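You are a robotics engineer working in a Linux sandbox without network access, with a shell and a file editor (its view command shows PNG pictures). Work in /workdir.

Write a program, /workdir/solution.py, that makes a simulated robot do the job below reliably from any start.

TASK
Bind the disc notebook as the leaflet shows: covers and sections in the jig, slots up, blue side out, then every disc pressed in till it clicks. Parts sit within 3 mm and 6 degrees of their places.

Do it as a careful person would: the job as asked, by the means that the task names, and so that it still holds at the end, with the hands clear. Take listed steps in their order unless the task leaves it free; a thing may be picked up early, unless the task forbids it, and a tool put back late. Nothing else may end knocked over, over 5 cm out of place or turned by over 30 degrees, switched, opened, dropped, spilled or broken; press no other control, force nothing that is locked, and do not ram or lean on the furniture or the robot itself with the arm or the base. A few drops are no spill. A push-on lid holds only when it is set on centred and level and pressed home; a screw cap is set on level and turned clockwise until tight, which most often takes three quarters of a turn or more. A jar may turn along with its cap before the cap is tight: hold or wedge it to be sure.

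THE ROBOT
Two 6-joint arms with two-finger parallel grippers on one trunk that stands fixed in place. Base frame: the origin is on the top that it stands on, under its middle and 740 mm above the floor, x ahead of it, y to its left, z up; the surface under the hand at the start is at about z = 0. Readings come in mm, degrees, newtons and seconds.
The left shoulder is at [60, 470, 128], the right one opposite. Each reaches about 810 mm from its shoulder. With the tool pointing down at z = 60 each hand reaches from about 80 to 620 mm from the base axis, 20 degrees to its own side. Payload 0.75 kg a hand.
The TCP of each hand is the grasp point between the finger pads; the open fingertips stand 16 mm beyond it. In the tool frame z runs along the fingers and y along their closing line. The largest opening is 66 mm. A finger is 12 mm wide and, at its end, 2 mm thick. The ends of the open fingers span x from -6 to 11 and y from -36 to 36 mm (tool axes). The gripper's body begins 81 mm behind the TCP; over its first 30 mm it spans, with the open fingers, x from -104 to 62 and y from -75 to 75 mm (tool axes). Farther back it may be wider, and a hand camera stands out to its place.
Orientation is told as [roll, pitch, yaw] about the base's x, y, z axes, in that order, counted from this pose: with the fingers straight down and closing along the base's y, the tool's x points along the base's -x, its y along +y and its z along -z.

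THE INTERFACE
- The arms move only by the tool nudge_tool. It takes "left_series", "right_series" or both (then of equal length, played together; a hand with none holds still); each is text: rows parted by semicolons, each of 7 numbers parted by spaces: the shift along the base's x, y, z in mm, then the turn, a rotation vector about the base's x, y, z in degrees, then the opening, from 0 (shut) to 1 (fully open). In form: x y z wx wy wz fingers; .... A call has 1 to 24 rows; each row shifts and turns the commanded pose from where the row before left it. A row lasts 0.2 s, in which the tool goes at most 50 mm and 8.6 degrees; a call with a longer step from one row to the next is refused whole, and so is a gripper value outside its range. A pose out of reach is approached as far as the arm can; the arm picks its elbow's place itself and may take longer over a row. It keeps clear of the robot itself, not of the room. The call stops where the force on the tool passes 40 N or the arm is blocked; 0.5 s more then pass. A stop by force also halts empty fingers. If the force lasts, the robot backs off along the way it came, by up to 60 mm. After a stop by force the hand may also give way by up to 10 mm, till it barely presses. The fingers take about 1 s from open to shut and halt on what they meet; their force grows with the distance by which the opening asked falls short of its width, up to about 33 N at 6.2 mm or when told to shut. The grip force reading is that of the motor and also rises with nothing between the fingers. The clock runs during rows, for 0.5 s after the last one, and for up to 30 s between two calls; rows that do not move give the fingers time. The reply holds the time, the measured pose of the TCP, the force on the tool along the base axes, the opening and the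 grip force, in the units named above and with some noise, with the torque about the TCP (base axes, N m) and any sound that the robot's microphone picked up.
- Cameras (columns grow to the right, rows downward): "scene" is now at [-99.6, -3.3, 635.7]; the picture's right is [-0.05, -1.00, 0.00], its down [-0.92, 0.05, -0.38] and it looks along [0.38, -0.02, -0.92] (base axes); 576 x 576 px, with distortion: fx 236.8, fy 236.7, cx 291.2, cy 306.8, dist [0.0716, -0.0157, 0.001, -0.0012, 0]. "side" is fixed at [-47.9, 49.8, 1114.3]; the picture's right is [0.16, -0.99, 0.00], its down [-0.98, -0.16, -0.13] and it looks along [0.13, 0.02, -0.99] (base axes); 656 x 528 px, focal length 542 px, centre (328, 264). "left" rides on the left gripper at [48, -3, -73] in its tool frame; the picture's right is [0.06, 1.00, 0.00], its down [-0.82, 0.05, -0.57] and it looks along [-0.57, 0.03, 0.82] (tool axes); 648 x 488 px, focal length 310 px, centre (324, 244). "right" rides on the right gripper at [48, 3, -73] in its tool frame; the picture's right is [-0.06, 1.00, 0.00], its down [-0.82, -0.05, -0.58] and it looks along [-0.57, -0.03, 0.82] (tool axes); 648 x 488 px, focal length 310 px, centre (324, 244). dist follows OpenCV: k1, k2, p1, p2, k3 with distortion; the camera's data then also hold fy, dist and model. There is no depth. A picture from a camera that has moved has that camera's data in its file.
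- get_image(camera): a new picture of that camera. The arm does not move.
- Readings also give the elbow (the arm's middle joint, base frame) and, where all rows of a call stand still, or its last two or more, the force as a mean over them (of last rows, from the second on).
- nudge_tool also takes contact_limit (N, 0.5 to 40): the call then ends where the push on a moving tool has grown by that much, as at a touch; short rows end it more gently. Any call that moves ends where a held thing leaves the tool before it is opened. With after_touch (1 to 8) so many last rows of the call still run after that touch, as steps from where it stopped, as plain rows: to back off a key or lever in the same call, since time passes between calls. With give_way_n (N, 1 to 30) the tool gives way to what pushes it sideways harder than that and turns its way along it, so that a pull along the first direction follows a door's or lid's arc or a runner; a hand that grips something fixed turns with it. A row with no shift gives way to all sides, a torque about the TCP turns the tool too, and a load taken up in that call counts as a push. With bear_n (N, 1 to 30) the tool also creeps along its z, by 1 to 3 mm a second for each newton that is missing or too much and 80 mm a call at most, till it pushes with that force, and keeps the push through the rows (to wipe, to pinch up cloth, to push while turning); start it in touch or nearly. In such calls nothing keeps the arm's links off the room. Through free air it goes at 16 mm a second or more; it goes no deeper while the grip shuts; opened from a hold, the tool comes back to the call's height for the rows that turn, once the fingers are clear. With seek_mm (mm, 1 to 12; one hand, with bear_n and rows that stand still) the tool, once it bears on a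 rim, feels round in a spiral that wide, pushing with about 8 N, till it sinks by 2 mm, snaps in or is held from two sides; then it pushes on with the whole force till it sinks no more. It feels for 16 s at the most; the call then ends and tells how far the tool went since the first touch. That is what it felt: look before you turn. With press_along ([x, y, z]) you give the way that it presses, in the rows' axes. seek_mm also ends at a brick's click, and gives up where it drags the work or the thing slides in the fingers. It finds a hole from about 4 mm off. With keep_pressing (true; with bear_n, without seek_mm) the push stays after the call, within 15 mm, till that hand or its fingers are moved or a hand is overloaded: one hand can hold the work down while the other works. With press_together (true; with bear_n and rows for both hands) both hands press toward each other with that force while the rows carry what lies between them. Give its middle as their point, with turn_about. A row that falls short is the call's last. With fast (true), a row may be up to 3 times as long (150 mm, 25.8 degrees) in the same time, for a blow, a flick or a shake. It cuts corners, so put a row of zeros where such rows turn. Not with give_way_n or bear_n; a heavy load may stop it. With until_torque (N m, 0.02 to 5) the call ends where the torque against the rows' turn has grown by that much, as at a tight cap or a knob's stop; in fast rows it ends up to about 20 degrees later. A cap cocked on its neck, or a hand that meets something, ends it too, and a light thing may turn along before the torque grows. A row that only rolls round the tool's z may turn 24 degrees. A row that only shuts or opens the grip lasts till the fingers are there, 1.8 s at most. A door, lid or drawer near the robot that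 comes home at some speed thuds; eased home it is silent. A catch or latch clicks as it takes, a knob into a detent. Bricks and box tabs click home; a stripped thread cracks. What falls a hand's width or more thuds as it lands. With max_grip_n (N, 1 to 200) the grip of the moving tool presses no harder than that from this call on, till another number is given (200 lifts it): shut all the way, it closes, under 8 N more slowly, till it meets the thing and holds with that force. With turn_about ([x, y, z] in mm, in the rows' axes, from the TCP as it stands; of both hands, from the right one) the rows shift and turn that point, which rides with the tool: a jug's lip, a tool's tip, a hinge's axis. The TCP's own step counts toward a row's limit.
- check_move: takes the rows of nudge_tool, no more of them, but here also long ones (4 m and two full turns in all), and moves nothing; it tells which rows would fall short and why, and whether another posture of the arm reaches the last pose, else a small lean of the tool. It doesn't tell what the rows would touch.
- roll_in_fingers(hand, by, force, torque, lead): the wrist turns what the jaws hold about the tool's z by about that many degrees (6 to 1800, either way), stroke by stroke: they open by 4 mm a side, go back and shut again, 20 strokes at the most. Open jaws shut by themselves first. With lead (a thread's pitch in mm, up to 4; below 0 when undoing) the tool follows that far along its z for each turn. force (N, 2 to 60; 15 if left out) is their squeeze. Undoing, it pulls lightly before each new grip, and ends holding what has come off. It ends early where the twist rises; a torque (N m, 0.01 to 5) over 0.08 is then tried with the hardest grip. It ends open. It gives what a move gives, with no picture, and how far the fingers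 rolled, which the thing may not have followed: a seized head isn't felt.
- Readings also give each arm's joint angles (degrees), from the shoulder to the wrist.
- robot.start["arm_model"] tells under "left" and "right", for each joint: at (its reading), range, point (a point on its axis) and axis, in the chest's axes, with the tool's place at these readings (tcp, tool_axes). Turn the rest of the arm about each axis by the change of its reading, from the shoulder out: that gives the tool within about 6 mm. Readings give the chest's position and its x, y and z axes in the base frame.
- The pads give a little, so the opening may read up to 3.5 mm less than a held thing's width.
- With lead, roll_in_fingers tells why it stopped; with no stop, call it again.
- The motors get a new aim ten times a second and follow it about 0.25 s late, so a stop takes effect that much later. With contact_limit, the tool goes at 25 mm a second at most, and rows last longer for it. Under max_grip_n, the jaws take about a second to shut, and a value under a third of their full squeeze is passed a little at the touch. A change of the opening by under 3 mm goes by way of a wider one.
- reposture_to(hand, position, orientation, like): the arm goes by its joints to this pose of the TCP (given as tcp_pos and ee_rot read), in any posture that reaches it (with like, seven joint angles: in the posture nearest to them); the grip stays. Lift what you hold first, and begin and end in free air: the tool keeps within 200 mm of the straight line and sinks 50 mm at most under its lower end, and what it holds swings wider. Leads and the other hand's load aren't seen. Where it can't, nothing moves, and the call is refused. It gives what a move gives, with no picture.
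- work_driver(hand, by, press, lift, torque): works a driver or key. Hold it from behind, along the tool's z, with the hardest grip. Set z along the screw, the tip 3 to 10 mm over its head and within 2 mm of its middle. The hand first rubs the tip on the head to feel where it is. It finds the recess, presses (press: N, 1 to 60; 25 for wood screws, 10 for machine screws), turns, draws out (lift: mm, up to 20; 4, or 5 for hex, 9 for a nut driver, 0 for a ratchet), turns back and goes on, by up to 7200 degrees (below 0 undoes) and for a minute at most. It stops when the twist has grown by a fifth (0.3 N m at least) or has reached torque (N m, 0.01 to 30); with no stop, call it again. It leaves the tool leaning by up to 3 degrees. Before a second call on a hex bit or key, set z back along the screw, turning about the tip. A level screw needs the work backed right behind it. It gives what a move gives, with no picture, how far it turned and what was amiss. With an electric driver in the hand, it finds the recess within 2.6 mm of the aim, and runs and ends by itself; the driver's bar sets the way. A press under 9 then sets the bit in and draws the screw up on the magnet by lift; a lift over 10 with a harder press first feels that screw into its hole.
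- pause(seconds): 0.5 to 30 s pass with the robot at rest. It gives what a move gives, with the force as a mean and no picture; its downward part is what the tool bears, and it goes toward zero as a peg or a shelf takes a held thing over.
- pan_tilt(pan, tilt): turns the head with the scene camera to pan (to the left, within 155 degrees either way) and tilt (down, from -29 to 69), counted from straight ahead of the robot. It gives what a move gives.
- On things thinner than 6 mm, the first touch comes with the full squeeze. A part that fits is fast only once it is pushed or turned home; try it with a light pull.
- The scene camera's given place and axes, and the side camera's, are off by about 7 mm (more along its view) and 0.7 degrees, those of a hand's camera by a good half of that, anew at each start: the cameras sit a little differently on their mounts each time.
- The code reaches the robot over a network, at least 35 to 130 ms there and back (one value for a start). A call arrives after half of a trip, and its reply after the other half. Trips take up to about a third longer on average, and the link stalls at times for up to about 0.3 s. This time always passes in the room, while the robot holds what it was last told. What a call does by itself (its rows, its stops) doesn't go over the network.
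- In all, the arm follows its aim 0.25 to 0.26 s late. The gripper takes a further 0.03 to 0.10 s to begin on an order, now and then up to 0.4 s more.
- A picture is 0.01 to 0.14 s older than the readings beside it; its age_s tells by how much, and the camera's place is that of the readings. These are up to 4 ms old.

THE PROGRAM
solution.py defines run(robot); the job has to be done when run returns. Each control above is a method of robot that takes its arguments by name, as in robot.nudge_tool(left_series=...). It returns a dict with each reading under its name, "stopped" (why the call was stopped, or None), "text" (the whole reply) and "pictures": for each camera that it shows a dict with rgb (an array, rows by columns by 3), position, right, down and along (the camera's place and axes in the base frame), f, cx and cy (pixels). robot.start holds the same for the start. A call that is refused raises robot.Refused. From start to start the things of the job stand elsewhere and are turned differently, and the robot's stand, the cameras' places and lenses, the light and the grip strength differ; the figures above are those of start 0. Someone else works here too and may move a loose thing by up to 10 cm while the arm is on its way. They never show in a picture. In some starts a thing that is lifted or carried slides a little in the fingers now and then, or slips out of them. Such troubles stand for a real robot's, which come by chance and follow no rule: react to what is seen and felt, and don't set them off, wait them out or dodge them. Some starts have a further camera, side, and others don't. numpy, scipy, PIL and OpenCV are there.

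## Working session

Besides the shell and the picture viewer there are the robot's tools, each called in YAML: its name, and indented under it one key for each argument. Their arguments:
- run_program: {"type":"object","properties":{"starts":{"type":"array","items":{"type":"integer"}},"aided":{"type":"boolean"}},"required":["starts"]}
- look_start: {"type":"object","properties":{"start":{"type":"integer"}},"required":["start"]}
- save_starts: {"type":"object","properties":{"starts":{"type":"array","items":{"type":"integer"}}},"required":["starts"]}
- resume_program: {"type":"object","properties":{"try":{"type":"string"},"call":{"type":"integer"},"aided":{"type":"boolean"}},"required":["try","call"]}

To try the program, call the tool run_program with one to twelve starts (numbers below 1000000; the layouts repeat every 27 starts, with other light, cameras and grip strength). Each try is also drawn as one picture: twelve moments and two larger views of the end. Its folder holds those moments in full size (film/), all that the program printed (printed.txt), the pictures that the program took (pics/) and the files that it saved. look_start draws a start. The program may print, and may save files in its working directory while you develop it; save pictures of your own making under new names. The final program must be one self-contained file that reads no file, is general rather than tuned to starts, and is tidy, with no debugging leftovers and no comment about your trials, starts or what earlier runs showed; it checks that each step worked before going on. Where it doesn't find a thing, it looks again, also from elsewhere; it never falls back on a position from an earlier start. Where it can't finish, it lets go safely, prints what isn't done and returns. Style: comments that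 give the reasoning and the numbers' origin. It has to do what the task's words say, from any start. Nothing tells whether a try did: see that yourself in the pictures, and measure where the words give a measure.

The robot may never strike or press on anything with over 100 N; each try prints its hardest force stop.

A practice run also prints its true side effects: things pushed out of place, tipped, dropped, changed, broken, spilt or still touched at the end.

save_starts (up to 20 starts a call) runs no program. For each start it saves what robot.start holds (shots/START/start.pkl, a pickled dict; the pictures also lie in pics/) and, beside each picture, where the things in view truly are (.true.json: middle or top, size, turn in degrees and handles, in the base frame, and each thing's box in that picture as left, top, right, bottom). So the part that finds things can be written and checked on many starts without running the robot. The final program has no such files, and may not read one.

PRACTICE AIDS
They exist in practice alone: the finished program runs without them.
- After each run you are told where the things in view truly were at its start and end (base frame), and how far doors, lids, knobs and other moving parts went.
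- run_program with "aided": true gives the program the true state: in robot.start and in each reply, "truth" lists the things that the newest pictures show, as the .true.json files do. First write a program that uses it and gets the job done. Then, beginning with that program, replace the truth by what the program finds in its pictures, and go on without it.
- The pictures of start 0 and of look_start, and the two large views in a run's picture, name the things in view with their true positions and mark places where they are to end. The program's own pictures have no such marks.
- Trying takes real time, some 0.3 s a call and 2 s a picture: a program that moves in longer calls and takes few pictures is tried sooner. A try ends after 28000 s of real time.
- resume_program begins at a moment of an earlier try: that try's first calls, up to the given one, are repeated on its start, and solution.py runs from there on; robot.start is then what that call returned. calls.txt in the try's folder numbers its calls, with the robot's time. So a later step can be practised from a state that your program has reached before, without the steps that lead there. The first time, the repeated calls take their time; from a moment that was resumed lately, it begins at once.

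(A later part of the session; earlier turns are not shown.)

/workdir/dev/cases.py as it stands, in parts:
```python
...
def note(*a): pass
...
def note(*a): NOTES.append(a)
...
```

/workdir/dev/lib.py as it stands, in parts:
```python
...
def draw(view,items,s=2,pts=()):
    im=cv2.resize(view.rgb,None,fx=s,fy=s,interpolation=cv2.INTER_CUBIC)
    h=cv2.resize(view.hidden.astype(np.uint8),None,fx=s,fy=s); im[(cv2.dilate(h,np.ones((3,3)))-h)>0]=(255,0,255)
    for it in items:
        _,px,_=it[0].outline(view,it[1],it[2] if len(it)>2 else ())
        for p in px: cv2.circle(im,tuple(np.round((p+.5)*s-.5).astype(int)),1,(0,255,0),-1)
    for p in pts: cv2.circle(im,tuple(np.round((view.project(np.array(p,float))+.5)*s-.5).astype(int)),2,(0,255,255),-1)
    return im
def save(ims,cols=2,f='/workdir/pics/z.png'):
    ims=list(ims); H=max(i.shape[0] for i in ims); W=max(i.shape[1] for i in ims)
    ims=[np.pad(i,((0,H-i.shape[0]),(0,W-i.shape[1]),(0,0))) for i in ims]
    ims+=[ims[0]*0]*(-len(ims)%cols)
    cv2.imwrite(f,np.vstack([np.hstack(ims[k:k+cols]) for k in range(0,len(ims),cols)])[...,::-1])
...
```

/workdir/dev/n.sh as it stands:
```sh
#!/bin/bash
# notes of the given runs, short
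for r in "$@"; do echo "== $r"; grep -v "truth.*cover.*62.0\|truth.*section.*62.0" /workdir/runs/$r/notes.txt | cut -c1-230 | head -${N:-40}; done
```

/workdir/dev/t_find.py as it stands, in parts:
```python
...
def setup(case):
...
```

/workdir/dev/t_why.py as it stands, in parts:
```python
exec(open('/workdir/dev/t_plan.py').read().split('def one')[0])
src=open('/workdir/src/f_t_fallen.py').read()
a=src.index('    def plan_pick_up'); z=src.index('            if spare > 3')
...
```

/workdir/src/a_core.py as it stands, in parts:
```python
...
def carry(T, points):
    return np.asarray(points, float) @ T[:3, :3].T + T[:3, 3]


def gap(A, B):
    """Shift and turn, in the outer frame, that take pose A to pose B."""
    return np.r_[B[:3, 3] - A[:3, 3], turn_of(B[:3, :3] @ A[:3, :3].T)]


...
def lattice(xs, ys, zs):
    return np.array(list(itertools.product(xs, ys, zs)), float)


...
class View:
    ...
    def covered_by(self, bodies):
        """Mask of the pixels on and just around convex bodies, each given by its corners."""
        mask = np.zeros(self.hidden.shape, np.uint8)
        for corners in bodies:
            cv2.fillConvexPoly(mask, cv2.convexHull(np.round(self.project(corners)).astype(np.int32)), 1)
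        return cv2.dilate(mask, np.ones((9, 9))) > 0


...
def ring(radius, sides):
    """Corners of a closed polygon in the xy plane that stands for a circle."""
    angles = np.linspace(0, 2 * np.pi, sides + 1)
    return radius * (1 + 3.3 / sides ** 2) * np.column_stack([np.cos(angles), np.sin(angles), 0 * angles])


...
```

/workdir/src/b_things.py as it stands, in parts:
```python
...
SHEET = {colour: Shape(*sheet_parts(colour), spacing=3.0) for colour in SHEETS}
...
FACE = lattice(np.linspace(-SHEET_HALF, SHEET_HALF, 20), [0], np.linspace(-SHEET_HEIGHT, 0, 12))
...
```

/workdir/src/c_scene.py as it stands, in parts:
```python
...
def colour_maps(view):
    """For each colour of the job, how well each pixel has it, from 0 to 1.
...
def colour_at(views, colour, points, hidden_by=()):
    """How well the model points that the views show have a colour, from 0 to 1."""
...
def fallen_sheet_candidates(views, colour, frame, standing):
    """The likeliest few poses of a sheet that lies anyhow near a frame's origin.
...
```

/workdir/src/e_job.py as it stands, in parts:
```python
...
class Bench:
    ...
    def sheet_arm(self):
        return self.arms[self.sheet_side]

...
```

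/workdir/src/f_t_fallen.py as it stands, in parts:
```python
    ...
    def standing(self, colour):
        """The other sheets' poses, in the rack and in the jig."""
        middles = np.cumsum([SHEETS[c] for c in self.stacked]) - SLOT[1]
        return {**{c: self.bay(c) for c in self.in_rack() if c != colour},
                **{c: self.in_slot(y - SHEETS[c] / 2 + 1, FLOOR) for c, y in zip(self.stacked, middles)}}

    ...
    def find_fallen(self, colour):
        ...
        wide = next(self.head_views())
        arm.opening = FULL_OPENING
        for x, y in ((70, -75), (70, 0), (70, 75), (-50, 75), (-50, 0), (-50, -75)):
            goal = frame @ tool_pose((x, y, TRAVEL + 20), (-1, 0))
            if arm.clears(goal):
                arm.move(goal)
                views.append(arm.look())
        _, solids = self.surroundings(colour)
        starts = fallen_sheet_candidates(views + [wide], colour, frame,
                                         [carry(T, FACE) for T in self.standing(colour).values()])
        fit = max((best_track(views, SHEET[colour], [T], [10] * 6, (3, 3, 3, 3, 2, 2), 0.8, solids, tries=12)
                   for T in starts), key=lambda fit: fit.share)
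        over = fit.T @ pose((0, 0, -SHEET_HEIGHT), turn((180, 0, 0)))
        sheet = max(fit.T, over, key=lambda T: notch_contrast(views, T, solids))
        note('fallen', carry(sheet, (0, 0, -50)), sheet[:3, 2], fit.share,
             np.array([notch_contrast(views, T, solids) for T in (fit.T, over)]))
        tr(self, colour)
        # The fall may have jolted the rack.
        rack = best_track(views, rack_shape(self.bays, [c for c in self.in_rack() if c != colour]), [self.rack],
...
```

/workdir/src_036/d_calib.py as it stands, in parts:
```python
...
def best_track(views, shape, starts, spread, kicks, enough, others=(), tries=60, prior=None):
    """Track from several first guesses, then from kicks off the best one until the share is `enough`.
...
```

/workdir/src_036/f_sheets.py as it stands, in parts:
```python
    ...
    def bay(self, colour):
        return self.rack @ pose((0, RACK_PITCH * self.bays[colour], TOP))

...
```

```bash
cd /workdir && N=30 dev/n.sh 049_start105 050_start100 051_start103 052_start107 053_start109; grep -n "def fallen_sheet_candidates" -B1 -A62 src/c_scene.py; cat dev/t_find.py
```

```text
== 049_start105
[191] slipped
[216] fallen [154.32 192.72  80.95] [-0.53 -0.08  0.85] 0.8 [ 1.46 -0.05]
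[216]    truth pink leaf section [158.0, 192.0, 82.0] -81.0 32 [38.0, 125.0]
[216] jolt [-1.27 -1.52 -0.27 -0.02  0.19 -0.27] 0.78
[216] options 27
[218] plan 3.65 [  1.00   1.00 -15.00] 0 50 entry [155.10 270.91  66.29] [-0.38 -0.69 -0.61] 41.63 8.36 [  19.59   -9.05  153.44   59.86   64.91 -166.08]
[228] last look [ 1.06 -0.28  0.08  0.36  0.25  0.25] 0.96
[233] taken 28.5
[239] lifted 5.4
[239]    truth pink leaf section [137.0, 219.0, 247.0] -92.0 72 [152.0, 343.0]
[244] shown [-37.77   0.19 -86.94  -0.06 -44.41   0.16] 0.99
[244]    truth pink leaf section [250.0, 380.0, 245.0] 180.0 134 [146.0, 344.0]
[246] spot [300.00 440.00] 180.0 1.0
[249] stood [ 3.25 -0.67 -3.18 -0.22  0.29  0.07] [-2.8, -2.4, 10.5]
[250]    truth pink leaf section [307.0, 439.0, 89.0] 94.0 90 [0.0, 178.0]
[254] regripped 5.4
[254]    truth pink leaf section [308.0, 439.0, 89.0] 97.0 90 [0.0, 178.0]
[257] spot [300.00 440.00] 90.0 1.0
[261] stood [ 0.91  0.05 -2.74 -0.17 -0.15  0.31] [0.2, 1.2, 9.6]
[262]    truth pink leaf section [304.0, 445.0, 50.0] -90.0 0 [0.0, 100.0]
[266] regripped 5.4
[266]    truth pink leaf section [303.0, 445.0, 50.0] -90.0 0 [0.0, 100.0]
[270] post [ 0.96 -0.77 -0.77  0.05  0.12  0.16] 0.75
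[272] in hand [ 2.44  0.04 -3.39  0.09  0.28 -0.05] 0.99
[279] in hand [ 0.47 -0.10 -0.11  0.08 -0.21  0.03] 0.98
[283] lowered [ 0.50 -0.89  0.29  0.05 -0.39 -0.27] [0.6, -1.6, 2.3]
[285] CHECKPOINT in wall 147 sim 516.2
[295] pinch 19.5 [-0.39  1.08 -3.43  0.52  0.23  0.04]
[298] seated -0.04 113.37 0.8 True
== 050_start100
[71] slipped
[96] fallen [-21.58  -7.87  54.26] [ 0.07 -0.96 -0.27] 0.3 [0.29 0.25]
[96]    truth black back cover [206.0, 147.0, 97.0] -88.0 43 [0.0, 195.0]
[96] jolt [-0.16  0.21  0.14 -0.22  0.53 -0.13] 0.57
[98] post [-0.11  0.12 -0.69  0.15  0.22  0.11] 0.8
[102] rack [145.16 232.57  -1.29] 116.2 0.79
[102] black [-12.46  -0.77   0.48  -0.43  -0.08   0.40] 0.3 0.05
[106] rack [145.16 232.58  -1.19] 116.27 0.74
[106] black [-16.16  -1.82  -0.63   1.73   0.09   0.91] 0.32 0.17
[110] rack [145.22 232.74  -1.33] 116.3 0.76
[110] black [ 2.22  3.65  0.12  1.74 -0.08 -0.48] 0.35 0.27
[114] rack [144.94 232.98  -0.70] 116.21 0.59
[114] black [-6.13 10.89  0.91 -1.39 -0.14 -0.21] 0.4 0.28
Traceback (most recent call last):
  File "solution.py", line 2074, in run
    try: main(r)
         ~~~~^^^
  File "solution.py", line 2097, in main
    b.place_sheet(colour); checkpoint(b,'in'); b.seat_sheet(colour); print('seated')
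    ~~~~~~~~~~~~~^^^^^^^^
  File "solution.py", line 1521, in place_sheet
    (self.recover_sheet if lost else self.take_sheet)(colour)
    ~~~~~~~~~~~~~~~~~~~~~~~~~~~~~~~~~~~~~~~~~~~~~~~~~^^^^^^^^
  File "solution.py", line 1745, in recover_sheet
    self.take_sheet(colour)
    ~~~~~~~~~~~~~~~^^^^^^^^
  File "solution.py", line 1359, in take_sheet
    grip = self.hover_over_sheet(colour)
  File "solution.py", line 1354, in hover_over_sheet
    raise Unfinished(f'the {colour} sheet was not found')
== 051_start103
[205] slipped
[230] fallen [ 68.02 227.70  57.62] [ 0.50 -0.10  0.86] 0.61 [0.13 1.20]
[230]    truth pink leaf section [69.0, 224.0, 56.0] -101.0 31 [12.0, 101.0]
[230] jolt [-1.09 -0.67 -0.14  0.15 -0.19  0.49] 0.59
[230] options 263
[232] plan 0.16 [  0.00  -1.00 -30.00] 0 -10 entry [ 70.79 150.30  90.58] [-0.19  0.55 -0.82] 23.37 7.85 [ 83.65  21.45  94.97   6.35  98.56 -24.88]
[241] last look [ 1.51 -2.80 -0.01  0.63  0.62  0.83] 0.99
[246] taken 6.5
[252] lifted 4.9
[252]    truth pink leaf section [70.0, 206.0, 265.0] -97.0 26 [187.0, 343.0]
[257] shown [-2.90  1.03 -3.97 -0.07  0.18 -0.24] 0.94
[257]    truth pink leaf section [334.0, 375.0, 264.0] 4.0 18 [190.0, 338.0]
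[259] spot [300.00 440.00] 180.0 1.0
[262] stood [-0.56 -0.60 -1.65  0.26 -0.04  0.32] [2.9, 0.0, 10.3]
[263]    truth pink leaf section [297.0, 441.0, 50.0] 1.0 1 [0.0, 100.0]
[267] regripped 5.3
[267]    truth pink leaf section [297.0, 440.0, 50.0] 0.0 0 [0.0, 100.0]
[272] post [ 4.46 -4.17 -5.65 -0.57  0.07  0.05] 0.69
[274] in hand [ 6.05  0.56 -5.60 -0.03 -0.87  0.32] 0.98
[279] in hand [-1.13  1.18  0.45  0.25  0.25 -0.01] 0.99
[283] lowered [ 0.09  0.46  1.08 -0.19 -0.21  0.33] [-0.1, -1.0, 2.9]
[285] CHECKPOINT in wall 426 sim 494.6
[296] pinch 19.4 [-1.13  0.37 -1.44  0.47  0.09 -0.28]
[299] seated 1.89 114.42 0.8 True
== 052_start107
[101] slipped
[126] fallen [205.26 118.19  92.65] [0.01 0.38 0.92] 0.62 [1.53 0.16]
[126]    truth yellow leaf section [205.0, 120.0, 92.0] -90.0 23 [12.0, 173.0]
[126] jolt [ 0.33  0.04  0.04  0.16  0.46 -0.13] 0.67
[126] options 518
[128] plan -1.43 [  0.00  -0.50 -15.00] 0 0 entry [205.39  97.60 145.35] [-0.01 -0.13 -0.99] 19.0 21.7 [ 67.33   5.53  99.65   1.49  69.15 -21.86]
[138] last look [-6.42  0.07 -0.24  0.00 -0.50 -0.29] 0.79
[143] taken 5.5
[149] lifted 5.5
[149]    truth yellow leaf section [198.0, 120.0, 258.0] -90.0 23 [177.0, 339.0]
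[154] shown [  1.72  -0.37 -14.03  -0.14   0.46  -0.30] 1.0
[154]    truth yellow leaf section [319.0, 383.0, 267.0] 0.0 2 [214.0, 320.0]
[156] spot [300.00 440.00] -135.0 1.0
[159] stood [ 1.56  0.96 -1.39  0.04 -0.24  0.49] [0.9, 0.9, 14.4]
[160]    truth yellow leaf section [297.0, 443.0, 50.0] 46.0 1 [0.0, 100.0]
[164] regripped 5.5
[164]    truth yellow leaf section [299.0, 440.0, 50.0] 45.0 1 [0.0, 100.0]
[169] post [ 1.27 -2.41 -1.80 -0.09  0.04  0.11] 0.58
[171] in hand [ 2.19 -0.26 -8.60  0.28  0.46 -0.13] 0.96
[177] in hand [ 0.74  0.78 -0.24  0.25  0.04  0.97] 0.84
[182] lowered [ 2.10  0.13  0.03 -0.07 -0.03 -0.06] [-0.5, -0.2, 3.6]
[184] CHECKPOINT in wall 283 sim 312.7
[194] pinch 7.4 [ 0.43  1.12 -3.30  0.65  0.22 -0.18]
[197] seated -0.89 110.54 0.84 True
== 053_start109
[73] slipped
[97] fallen [ -8.45 -39.01  21.58] [-0.97  0.19 -0.17] 0.43 [0.26 0.30]
[97] jolt [ 0.20  0.50 -0.35  0.22  0.10 -0.03] 0.77
[99] post [ 0.31 -0.38 -0.20  0.00  0.08  0.11] 0.75
[103] rack [ 78.47 195.78  -0.06] 118.53 0.87
[103] black [-4.32  0.04 -0.01  0.13 -0.20 -0.06] 0.77 0.95
[106] last look [ 0.03  0.14 -0.29 -0.18  0.06  0.09] 0.72
[110] taken [-1.66  0.39 -1.66  0.38  0.04 -0.18] 1.5
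[113] in hand [-1.24  0.04 -3.53  0.23 -0.08  0.24] 0.78
[119] in hand [ 0.42 -0.52 -0.27 -0.09 -0.16  0.41] 0.81
[129] lowered [ 0.78  0.45  1.22  0.00 -0.40  0.01] [-0.9, -1.8, 2.9]
[131] CHECKPOINT in wall 170 sim 203.3
[132] seated -5.85 109.91 0.89 True
214-
215:def fallen_sheet_candidates(views, colour, frame, standing):
216-    """The likeliest few poses of a sheet that lies anyhow near a frame's origin.
217-
218-    The sheet has its colour within its outline and not around it. Pixels on the `standing` sheets
219-    (given by their corners) say nothing either way. It has not spun round, so its x is still about
220-    the frame's, but either long edge may be the slotted one.
221-    """
222-    along, across, gains = np.linspace(-82, 82, 9), np.linspace(-43, 43, 5), []
223-    inside = lattice(along, [0], across)
224-    points = np.r_[inside, lattice(along, [0], (-57, 57)), lattice((-96, 96), [0], across)]
225-    weights = np.r_[np.full(len(inside), 1.0), np.full(len(points) - len(inside), -1.0)]
226-    for view in views:
227-        maps = colour_maps(view)
228-        # The blue cover is white inside; deep shade on wood is as dark as the black one, but not as dull.
229-        image = {'blue': maps['blue'] + maps['white'], 'black': maps['black'] * maps['dull']}.get(colour, maps[colour])
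230-        gain = (image - 0.4) * ~(view.hidden | view.covered_by(standing))
231-        gains.append(cv2.GaussianBlur(np.pad(gain[2:-2, 2:-2], 2), (0, 0), 2))
232-
233-    def poses(x):
234-        return carry(frame, x[:, :3]), frame[:3, :3] @ Rotation.from_euler('xyz', x[:, 3:], degrees=True).as_matrix()
235-
236-    def score(x):
237-        middles, turns = poses(x)
238-        places = middles[:, None] + points @ turns.transpose(0, 2, 1)
239-        total = 4 * np.minimum(places[:, :len(inside), 2].min(1), 0)        # nothing is under the table
240-        for view, gain in zip(views, gains):
241-            facing = np.abs((unit(view.T[:3, 3] - middles) * turns[:, :, 1]).sum(1))
242-            total += np.sqrt(facing) * (at_pixels(gain, view.project(places)) @ weights)
243-        return total
244-
245-    # Random places and turns; the best one in each cell of a coarse grid then climbs in shrinking steps.
246-    random = np.random.default_rng(0)
247-    x = random.uniform((-240, -200, 0, -90, -50, -50), (200, 200, 120, 90, 50, 50), (30000, 6))
248-    x = x[np.argsort(-score(x))]
249-    x = x[np.sort(np.unique(x[:, [0, 1, 3]] // 65, axis=0, return_index=True)[1])[:60]]
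250-    for size in np.geomspace(20, 1.5, 30):
251-        steps = size * random.normal(size=(len(x), 40, 6)) * (random.random((len(x), 40, 6)) < 0.6)
252-        trials = np.concatenate([x[:, None], x[:, None] + steps], 1)
253-        x = trials[np.arange(len(x)), score(trials.reshape(-1, 6)).reshape(len(x), -1).argmax(1)]
254-    x = x[np.argsort(-score(x))]
255-    x = x[:1 + (score(x[1:]) > 0.75 * score(x[:1])).sum()]
256-    x = x[[k for k in range(len(x)) if (np.abs(x[:k] - x[k]).max(1) > 10).all()]][:6]
257-    return [pose(middle, R) @ pose((0, 0, SHEET_HEIGHT / 2)) for middle, R in zip(*poses(x))]
258-
259-
260-def notch_contrast(views, T, hidden_by):
261-    """How much the places of a sheet's notches stand out from its face, beyond what places between them do."""
262-    spots, slides = lattice(NOTCHES, [0], (-3, -6, -9)), lattice(np.arange(-2, 2.1, 0.5), [0], [0])
263-    total = count = 0
264-    for view in views:
265-        seen = view.shows(view.project(carry(T, spots)), 8) & ~blocked(carry(T, spots), view.T[:3, 3], hidden_by)
266-        if seen.any():
267-            before, notch, after, tab, beyond = (
268-                between_pixels(view.soft, view.project(carry(T, spots[seen] + slides[:, None] + (x, 0, 0))))
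269-                for x in 6.25 * np.arange(-1, 4))
270-            contrast = (np.linalg.norm(notch - (before + after) / 2, axis=2)
271-                        - np.linalg.norm(tab - (after + beyond) / 2, axis=2))
272-            total, count = total + np.clip(contrast, -2, 2).sum(1).max(), count + seen.sum()
273-    return (total + 3) / (count + 10)       # an edge out of sight is likelier than one seen to be plain
274-
275-
276-def find_pack(view, jig, front, last, discs=()):
277-    """The middle of the white section's top edge, as x and y in the jig's frame, and a score.
exec(open('/workdir/dev/cases.py').read())
BASES={}
def cases():
    out=[]
    for d in sorted(glob.glob('/workdir/runs/0*')):
        run=os.path.basename(d)
        if int(run[:3])<37 or not os.path.exists(d+'/notes.txt'): continue
        out+=[(run,int(m.group(1))) for m in re.finditer(r'\[(\d+)\] fallen',open(d+'/notes.txt').read())]
    return out
def setup(case):
    run,n=case; base=pickle.load(open(f'/workdir/runs/{run}/log.pkl','rb'))[2]
    if base:
        src=re.search(r'resumed (\S+)',open(f'/workdir/runs/{run}/printed.txt').read()).group(1); st,log=load(src,run); R=Run(src); b=R.bench(base+1)
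    else: st,log=load(run); b=Run(run).bench(n)
    ps=[k for k in pics_of(log) if k<=n]; w=max(k for k in ps if log[k-1][1]['camera']=='scene')
    wide=view_at(b,log,w); views=[view_at(b,log,k) for k in ps if k>w]
    colour=b.in_rack()[0]
    t=[x for l in log[:n] if 'truth' in l[2] for x in l[2]['truth'] if colour in x['name']]
    return b,log,wide,views,colour,t[-1] if t else None
def one(case):
    b,log,wide,views,colour,t=setup(case); arm=b.sheet_arm; NOTES.clear(); t0=time.time()
    stub(arm,views); arm.clears=lambda T,it=iter(range(99)): next(it)<len(views); b.park=lambda a:None; b.head_views=lambda:iter([wide])
    arm.plan=arm.joints_for(b.rack@tool_pose((0,0,200),(-1,0)))
    globals()['tr']=lambda *a:None
    S,_=b.find_fallen(colour)
    c=None if S is None else carry(S,(0,0,-50))
    return f'{case} {colour} {time.time()-t0:.0f}s truth {t and t["centre"]} {t and t["tilt"]} found {c} '+' '.join(str(np.round(x,2)) if not isinstance(x,str) else x for n in NOTES if n[0]!='jolt' for x in n[:1]+n[2:])
if __name__=='__main__': list(pmap(one,[c for c in cases() if len(sys.argv)<2 or c[0][:3] in sys.argv[1:]]))
```

```bash
cd /workdir && cat > dev/v_find.py <<'E'
exec(open('/workdir/dev/t_find.py').read().replace("if __name__=='__main__'","if 0"))
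b,log,wide,views,colour,t=setup((sys.argv[1],int(sys.argv[2])))
ims=[]
for v in views+[wide]:
    m=colour_maps(v); im={'blue':m['blue']+m['white'],'black':m['black']*m['dull']}.get(colour,m[colour])
    cov=v.hidden|v.covered_by([carry(T,FACE) for T in b.standing(colour).values()])
    g=np.dstack([np.clip(im*255,0,255).astype(np.uint8)]*3); g[cov]=(g[cov]*0.3+(0,0,120)).astype(np.uint8)
    ims+=[cv2.resize(x,None,fx=.7,fy=.7,interpolation=cv2.INTER_AREA) for x in (draw(v,[],1,[t['centre']]),g)]
save(ims,4)
E
python3 dev/v_find.py 050_start100 96
```

```text
(no output)
```

View /workdir/pics/z.png

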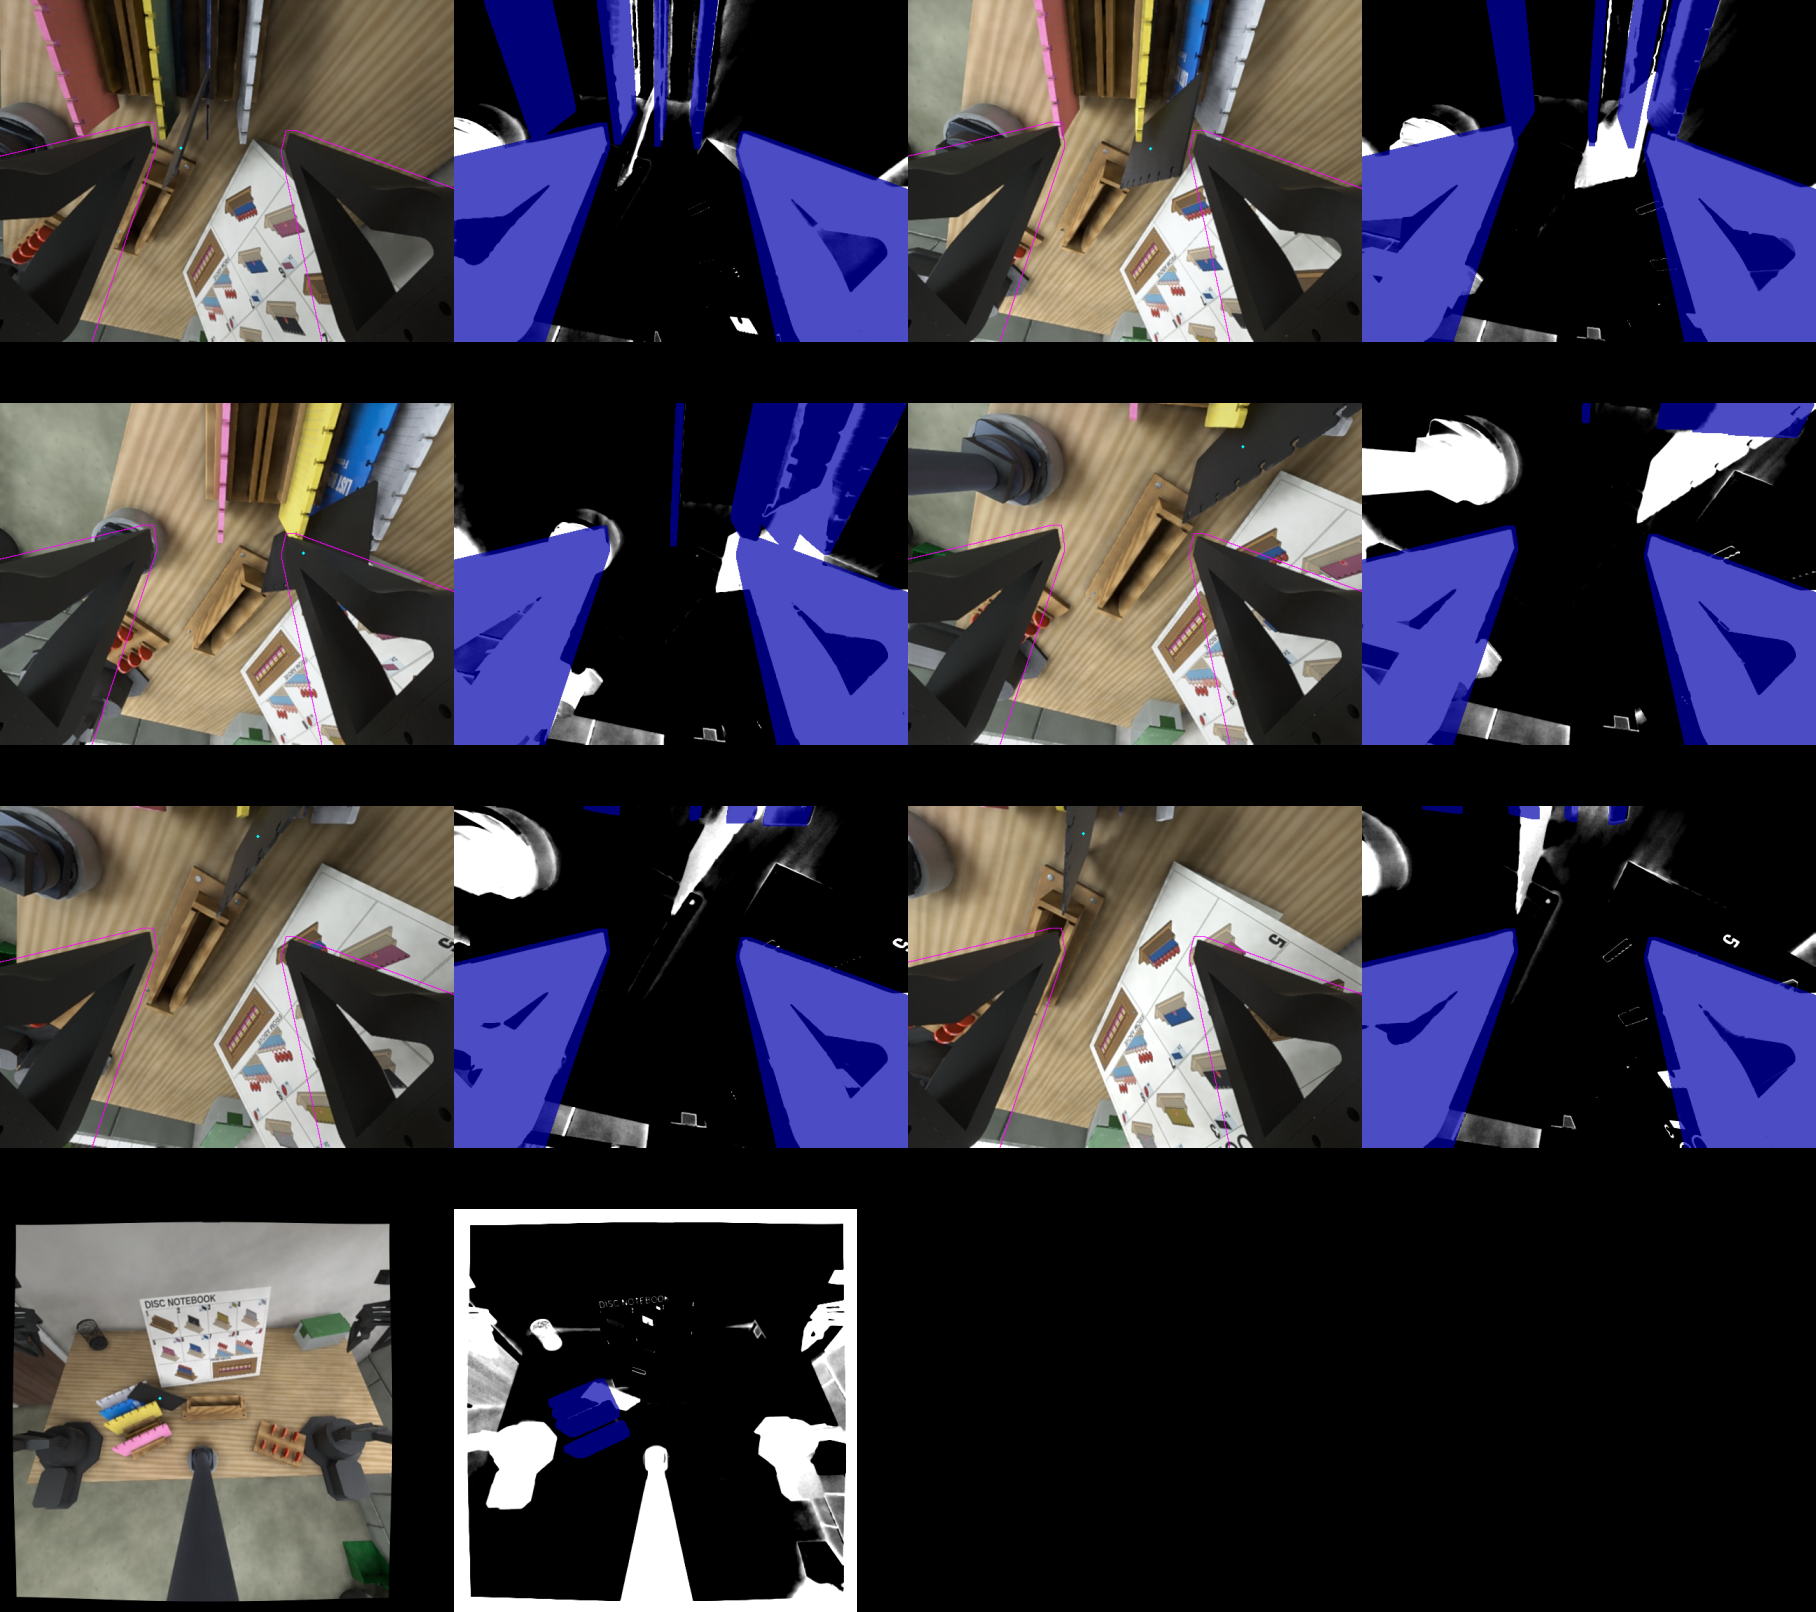

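```bash
cd /workdir && python3 - <<'E'
def sub(f,a,b):
    s=open(f).read(); assert s.count(a)==1,(f,a,s.count(a)); open(f,'w').write(s.replace(a,b))
sub('src/f_t_fallen.py','''        starts = fallen_sheet_candidates(views + [wide], colour, frame,
                                         [carry(T, FACE) for T in self.standing(colour).values()])
''','''        # The robot's post and the arm's base are as dark as the black cover.
        known = [POST, ARM_BASE + (*arm.points[0, :2], 0)] + [carry(T, FACE) for T in self.standing(colour).values()]
        starts = fallen_sheet_candidates(views + [wide], colour, frame, known)
''')
sub('src/c_scene.py','def fallen_sheet_candidates(views, colour, frame, standing):','def fallen_sheet_candidates(views, colour, frame, known):')
sub('src/c_scene.py','''Pixels on the `standing` sheets
    (given by their corners) say''','''Pixels on the `known` bodies
    (given by their corners) say''')
sub('src/c_scene.py','view.covered_by(standing)','view.covered_by(known)')
s=open('src/b_things.py').read()
s+='''POST = np.r_[ring(45, 8), ring(30, 8) + (-60, 0, 480)]          # the head's post with its foot, in the base frame
ARM_BASE = lattice((-80, 80), (-80, 80), (0, 130))               # about the arm's first axis
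'''
open('src/b_things.py','w').write(s)
E
cat > dev/v_post.py <<'E'
exec(open('/workdir/dev/t_find.py').read().replace("if __name__=='__main__'","if 0"))
b,log,wide,views,colour,t=setup((sys.argv[1],int(sys.argv[2])))
ims=[]
for v in [views[0],views[2],views[3],views[4],views[5],wide]:
    v.hidden=v.covered_by([POST,ARM_BASE+(*b.sheet_arm.points[0,:2],0)]); ims.append(cv2.resize(draw(v,[],1),None,fx=.8,fy=.8))
save(ims,3)
E
python3 dev/v_post.py 050_start100 96
```

```text
(no output)
```

View /workdir/pics/z.png

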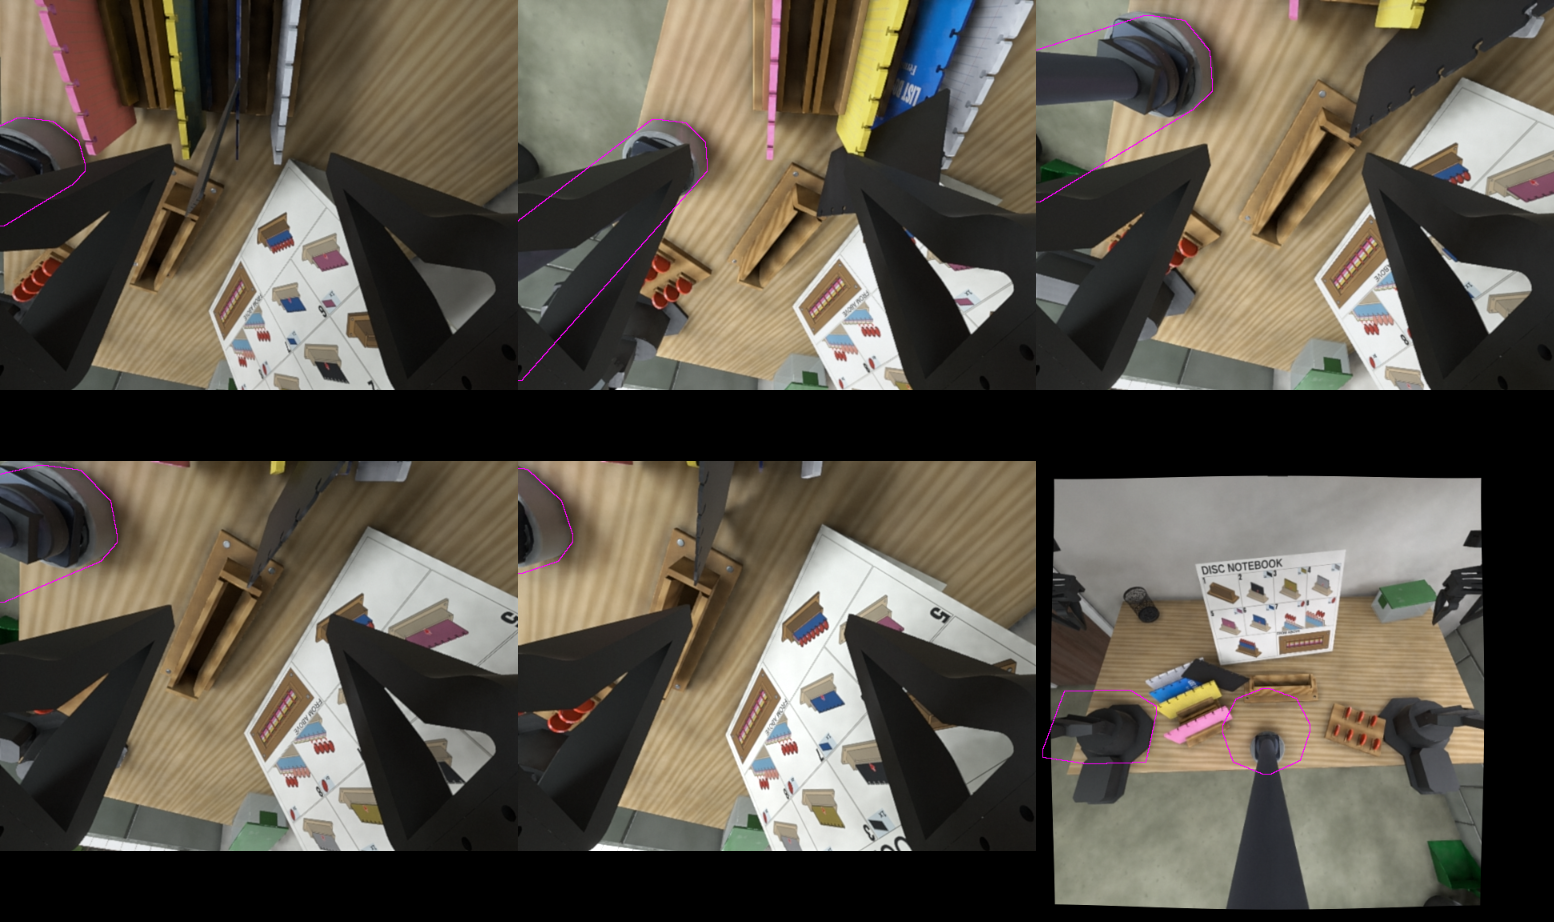

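```bash
cd /workdir && sed -i 's/POST = np.r_\[ring(45, 8), ring(30, 8) + (-60, 0, 480)\]          # /POST = np.r_[ring(50, 8), ring(35, 8) + (-180, 0, 480)]          # /' src/b_things.py && tail -3 src/b_things.py && python3 dev/v_post.py 050_start100 96 && timeout 550 python3 dev/t_find.py
```

```text
HAND_CAMERA = lattice((25, 75), (-25, 25), (-120, -68))
POST = np.r_[ring(50, 8), ring(35, 8) + (-180, 0, 480)]          # the head's post with its foot, in the base frame
ARM_BASE = lattice((-80, 80), (-80, 80), (0, 130))               # about the arm's first axis
('037_start101', 98) black 11s truth [111.0, 249.0, 67.0] 61 found [115.22 250.25  68.45] fallen [-0.87 -0.02  0.49] 0.84 [1.33 0.04]
('038_start101', 98) black 10s truth [111.0, 249.0, 67.0] 61 found [115.59 250.57  70.15] fallen [-0.87 -0.02  0.49] 0.88 [1.34 0.04]
('038_start101', 169) black 10s truth [264.0, 513.0, 89.0] 90 found [373.31  52.84   4.27] fallen [ 0.16 -0.99 -0.03] 0.67 [-0.16  0.12]
('039_start102', 125) yellow 6s truth [100.0, 219.0, 45.0] 90 found [103.86 222.05  44.74] fallen [-1.00 -0.01  0.00] 0.7 [ 1.80 -0.03]
('039_start102', 174) yellow 5s truth [104.0, 210.0, 45.0] 90 found [108.20 213.61  44.84] fallen [-1.00  0.03 -0.01] 0.73 [ 1.77 -0.02]
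('039_start102', 226) yellow 5s truth [104.0, 226.0, 45.0] 90 found [108.12 229.18  45.23] fallen [-1.00  0.01  0.00] 0.76 [ 1.80 -0.02]
('039_start102', 274) yellow 5s truth [105.0, 214.0, 45.0] 90 found [108.75 217.27  44.59] fallen [-1.00  0.01 -0.01] 0.73 [1.80 0.00]
('039_start102', 325) yellow 5s truth [104.0, 229.0, 45.0] 90 found [107.75 232.79  45.51] fallen [-1.00  0.00 -0.00] 0.7 [0.03 1.78]
('040_start102', 125) yellow 5s truth [100.0, 219.0, 45.0] 90 found [104.24 222.91  44.95] fallen [-1.00 -0.01  0.00] 0.69 [0.03 1.80]
('041_start101', 98) black 11s truth [111.0, 249.0, 67.0] 61 found [114.32 249.84  66.38] fallen [-0.87 -0.02  0.49] 0.95 [1.36 0.04]
('042_start105', 216) pink 7s truth [158.0, 192.0, 82.0] 32 found [154.37 192.64  81.14] fallen [-0.53 -0.08  0.85] 0.76 [ 1.50 -0.02]
('042_start105', 266) pink 5s truth [247.0, 238.0, 9.0] 83 found [243.42 239.03   7.41] fallen [-0.99 -0.11  0.12] 0.72 [-0.09  1.82]
('043_start108', 229) pink 6s truth [239.0, 206.0, 25.0] 116 found [240.71 209.24  25.09] fallen [ 0.90  0.05 -0.44] 0.85 [ 1.28 -0.05]
('043_start108', 280) pink 5s truth [247.0, 196.0, 10.0] 98 found [248.98 199.42   9.35] fallen [ 0.99  0.06 -0.14] 0.76 [ 1.61 -0.03]
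('044_start111', 127) yellow 11s truth [180.0, 147.0, 60.0] 66 found [182.80 147.80  59.56] fallen [-0.81 -0.44  0.40] 0.57 [ 1.28 -0.04]
('045_start112', 249) blue 8s truth [234.0, 162.0, 52.0] 38 found [239.15 161.36  49.75] fallen [0.56 0.23 0.80] 0.71 [ 1.82 -0.03]
('046_start105', 216) pink 6s truth [158.0, 192.0, 82.0] 32 found [154.37 192.55  81.04] fallen [-0.53 -0.08  0.85] 0.76 [ 1.49 -0.06]
('046_start105', 277) pink 6s truth [205.0, 348.0, 10.0] 95 found [201.08 347.70   9.27] fallen [-0.41  0.91 -0.10] 0.72 [-0.15  1.77]
('047_start108', 229) pink 3s truth [239.0, 206.0, 25.0] 116 found [240.79 209.27  25.09] fallen [ 0.89  0.05 -0.44] 0.89 [ 1.22 -0.03]
('048_start105', 216) pink 7s truth [158.0, 192.0, 82.0] 32 found [154.36 192.56  81.28] fallen [-0.52 -0.08  0.85] 0.76 [ 1.47 -0.05]
('048_start105', 277) pink 7s truth [247.0, 337.0, 10.0] 90 found [244.27 336.78   9.87] fallen [-0.80  0.61  0.01] 0.7 [ 1.76 -0.06]
('049_start105', 216) pink 6s truth [158.0, 192.0, 82.0] 32 found [154.32 192.72  80.95] fallen [-0.53 -0.08  0.85] 0.8 [ 1.46 -0.05]
('050_start100', 96) black 10s truth [206.0, 147.0, 97.0] 43 found [203.87 150.78  98.40] fallen [ 0.08 -0.69  0.72] 0.59 [0.05 0.62]
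('051_start103', 230) pink 11s truth [69.0, 224.0, 56.0] 31 found [ 68.02 227.71  57.65] fallen [ 0.50 -0.10  0.86] 0.62 [0.13 1.20]
('052_start107', 126) yellow 9s truth [205.0, 120.0, 92.0] 23 found [205.26 118.18  92.65] fallen [0.01 0.38 0.92] 0.62 [1.53 0.16]
('053_start109', 97) black 6s truth [44.0, 173.0, 62.0] 0 found [118.11 219.61  95.18] fallen [0.83 0.45 0.32] 0.55 [0.84 0.09]
```

View /workdir/pics/z.png

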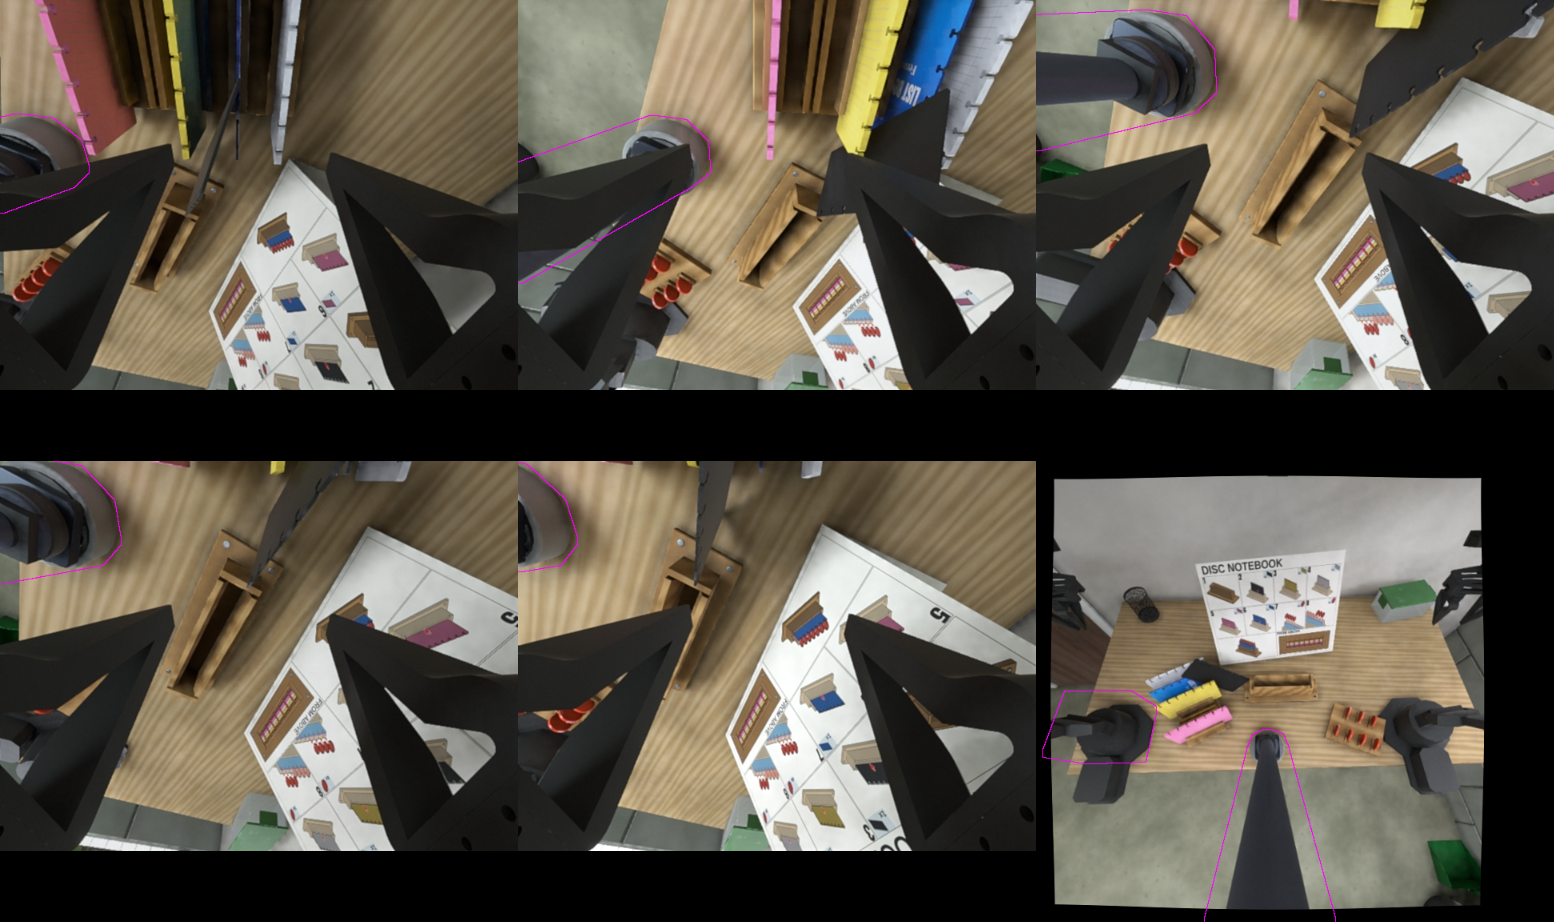

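```bash
cd /workdir && grep -n "def colour_at" -A16 src/*.py | cut -d- -f3- ; python3 - <<'E'
def sub(f,a,b):
    s=open(f).read(); assert s.count(a)==1,(f,a,s.count(a)); open(f,'w').write(s.replace(a,b))
f='src/f_t_fallen.py'
sub(f,'''        starts = fallen_sheet_candidates(views + [wide], colour, frame, known)
        fit = max((best_track(views, SHEET[colour], [T], [10] * 6, (3, 3, 3, 3, 2, 2), 0.8, solids, tries=12)
                   for T in starts), key=lambda fit: fit.share)
''','''        fits = [best_track(views, SHEET[colour], [T], [10] * 6, (3, 3, 3, 3, 2, 2), 0.8, solids, tries=12)
                for T in fallen_sheet_candidates(views + [wide], colour, frame, known) + [self.bay(colour)]]
        fit = max(fits, key=lambda fit: fit.share)
        note('cands', *[np.array([f.share, colour_at(views, colour, carry(f.T, FACE), solids), np.linalg.norm(gap(f.T, fit.T)[:3])]) for f in fits])
''')
E
sed -i "s/for x in n\[:1\]+n\[2:\])/for x in n[:1]+n[1 if n[0]=='cands' else 2:])/" dev/t_find.py; timeout 550 python3 dev/t_find.py 037 038 040 042 043 044 045 048 050 051 052 053 | sed 's/  */ /g'
```

```text
src/c_scene.py:204:def colour_at(views, colour, points, hidden_by=()):
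    """How well the model points that the views show have a colour, from 0 to 1."""
    values = [[]]
    for view in views:
        pixels = view.project(points)
        seen = view.shows(pixels) & ~blocked(points, view.T[:3, 3], hidden_by)
        values.append(at_pixels(colour_maps(view)[colour], pixels[seen]))
    values = np.concatenate(values)
    return float(values.mean()) if len(values) else 0.0


def fallen_sheet_candidates(views, colour, frame, known):
    """The likeliest few poses of a sheet that lies anyhow near a frame's origin.

    The sheet has its colour within its outline and not around it. Pixels on the `known` bodies
    (given by their corners) say nothing either way. It has not spun round, so its x is still about
    the frame's, but either long edge may be the slotted one.
('037_start101', 98) black 13s truth [111.0, 249.0, 67.0] 61 found [115.22 250.25 68.45] cands [ 0.60 0.89 106.34] [ 0.61 0.89 106.35] [0.84 0.93 0.00] [0.83 0.93 0.23] [0.83 0.93 0.24] [ 0.60 0.89 106.35] [ 0.26 0.91 49.32] fallen [-0.87 -0.02 0.49] 0.84 [1.33 0.04]
('038_start101', 98) black 12s truth [111.0, 249.0, 67.0] 61 found [115.59 250.57 70.15] cands [ 0.61 0.89 108.55] [0.88 0.93 0.00] [ 0.61 0.89 108.56] [0.88 0.93 0.02] [0.88 0.93 0.09] [ 0.86 0.93 99.51] [ 0.30 0.87 64.80] fallen [-0.87 -0.02 0.49] 0.88 [1.34 0.04]
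('038_start101', 169) black 13s truth [264.0, 513.0, 89.0] 90 found [373.31 52.84 4.27] cands [0.67 0.48 0.00] [0.67 0.48 0.09] [ 0.62 0.48 99.31] [ 0.29 0.46 83.38] [ 0.38 0.57 109.17] [ 0.40 0.62 57.95] [ 0.39 0.10 301.41] fallen [ 0.16 -0.99 -0.03] 0.67 [-0.16 0.12]
('040_start102', 125) yellow 7s truth [100.0, 219.0, 45.0] 90 found [104.24 222.91 44.95] cands [0.69 0.92 0.00] [ 0.69 0.92 100.20] [ 0.29 0.80 104.34] fallen [-1.00 -0.01 0.00] 0.69 [0.03 1.80]
('042_start105', 216) pink 9s truth [158.0, 192.0, 82.0] 32 found [154.37 192.64 81.14] cands [0.76 0.98 0.00] [ 0.72 0.98 100.04] [ 0.39 0.73 25.19] [ 0.72 0.98 100.03] [ 0.36 0.00 123.97] fallen [-0.53 -0.08 0.85] 0.76 [ 1.50 -0.02]
('042_start105', 266) pink 7s truth [247.0, 238.0, 9.0] 83 found [243.42 239.03 7.41] cands [0.72 0.94 0.00] [ 0.70 0.94 100.15] [ 0.33 0.00 317.59] fallen [-0.99 -0.11 0.12] 0.72 [-0.09 1.82]
('043_start108', 229) pink 8s truth [239.0, 206.0, 25.0] 116 found [240.71 209.24 25.09] cands [ 0.83 0.98 100.09] [0.85 0.98 0.00] [0.85 0.98 0.00] [ 0.30 0.74 77.51] [ 0.31 0.00 294.90] fallen [ 0.90 0.05 -0.44] 0.85 [ 1.28 -0.05]
('043_start108', 280) pink 7s truth [247.0, 196.0, 10.0] 98 found [248.98 199.42 9.35] cands [0.76 0.96 0.00] [ 0.75 0.97 99.99] [ 0.35 0.00 305.18] fallen [ 0.99 0.06 -0.14] 0.76 [ 1.61 -0.03]
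('044_start111', 127) yellow 13s truth [180.0, 147.0, 60.0] 66 found [182.80 147.80 59.56] cands [0.57 0.91 0.00] [ 0.53 0.91 100.14] [ 0.40 0.83 112.32] [ 0.45 0.87 15.74] [ 0.42 0.81 108.52] [ 0.30 0.32 124.53] fallen [-0.81 -0.44 0.40] 0.57 [ 1.28 -0.04]
('045_start112', 249) blue 10s truth [234.0, 162.0, 52.0] 38 found [239.15 161.36 49.75] cands [ 0.69 0.83 99.92] [0.71 0.83 0.00] [0.71 0.83 0.12] [ 0.69 0.83 99.92] [ 0.44 0.68 100.60] [ 0.41 0.33 118.45] fallen [0.56 0.23 0.80] 0.71 [ 1.82 -0.03]
('048_start105', 216) pink 9s truth [158.0, 192.0, 82.0] 32 found [154.36 192.56 81.28] cands [0.76 0.98 0.00] [ 0.75 0.98 100.00] [ 0.41 0.74 25.05] [ 0.75 0.98 100.00] [ 0.19 0.00 130.29] fallen [-0.52 -0.08 0.85] 0.76 [ 1.47 -0.05]
('048_start105', 277) pink 9s truth [247.0, 337.0, 10.0] 90 found [244.27 336.78 9.87] cands [0.70 0.93 0.00] [ 0.69 0.93 99.94] [0.70 0.93 0.00] [ 0.69 0.93 99.94] [ 0.18 0.00 293.33] fallen [-0.80 0.61 0.01] 0.7 [ 1.76 -0.06]
('050_start100', 96) black 13s truth [206.0, 147.0, 97.0] 43 found [203.87 150.78 98.40] cands [ 0.58 0.78 99.66] [0.59 0.77 0.00] [ 0.33 0.65 14.65] [ 0.29 0.56 27.81] [ 0.21 0.45 87.50] [ 0.37 0.17 107.98] fallen [ 0.08 -0.69 0.72] 0.59 [0.05 0.62]
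('051_start103', 230) pink 14s truth [69.0, 224.0, 56.0] 31 found [ 68.02 227.71 57.65] cands [ 0.58 0.96 101.20] [0.62 0.94 0.00] [0.43 0.69 5.54] [ 0.37 0.65 99.00] [ 0.35 0.61 22.28] [ 0.39 0.53 100.10] [ 0.29 0.00 112.93] fallen [ 0.50 -0.10 0.86] 0.62 [0.13 1.20]
('052_start107', 126) yellow 12s truth [205.0, 120.0, 92.0] 23 found [205.26 118.18 92.65] cands [0.62 0.91 0.00] [ 0.54 0.90 92.99] [0.53 0.91 1.34] [ 0.33 0.34 54.42] [ 0.31 0.31 59.25] [ 0.32 0.75 16.63] [ 0.39 0.08 94.82] fallen [0.01 0.38 0.92] 0.62 [1.53 0.16]
('053_start109', 97) black 9s truth [44.0, 173.0, 62.0] 0 found [ 40.79 171.51 61.49] cands [ 0.47 0.32 39.59] [ 0.55 0.39 138.38] [ 0.29 0.39 114.20] [ 0.33 0.55 46.17] [0.74 0.82 0.00] fallen [-0.00 0.00 1.00] 0.74 [ 1.10 -0.07]
```

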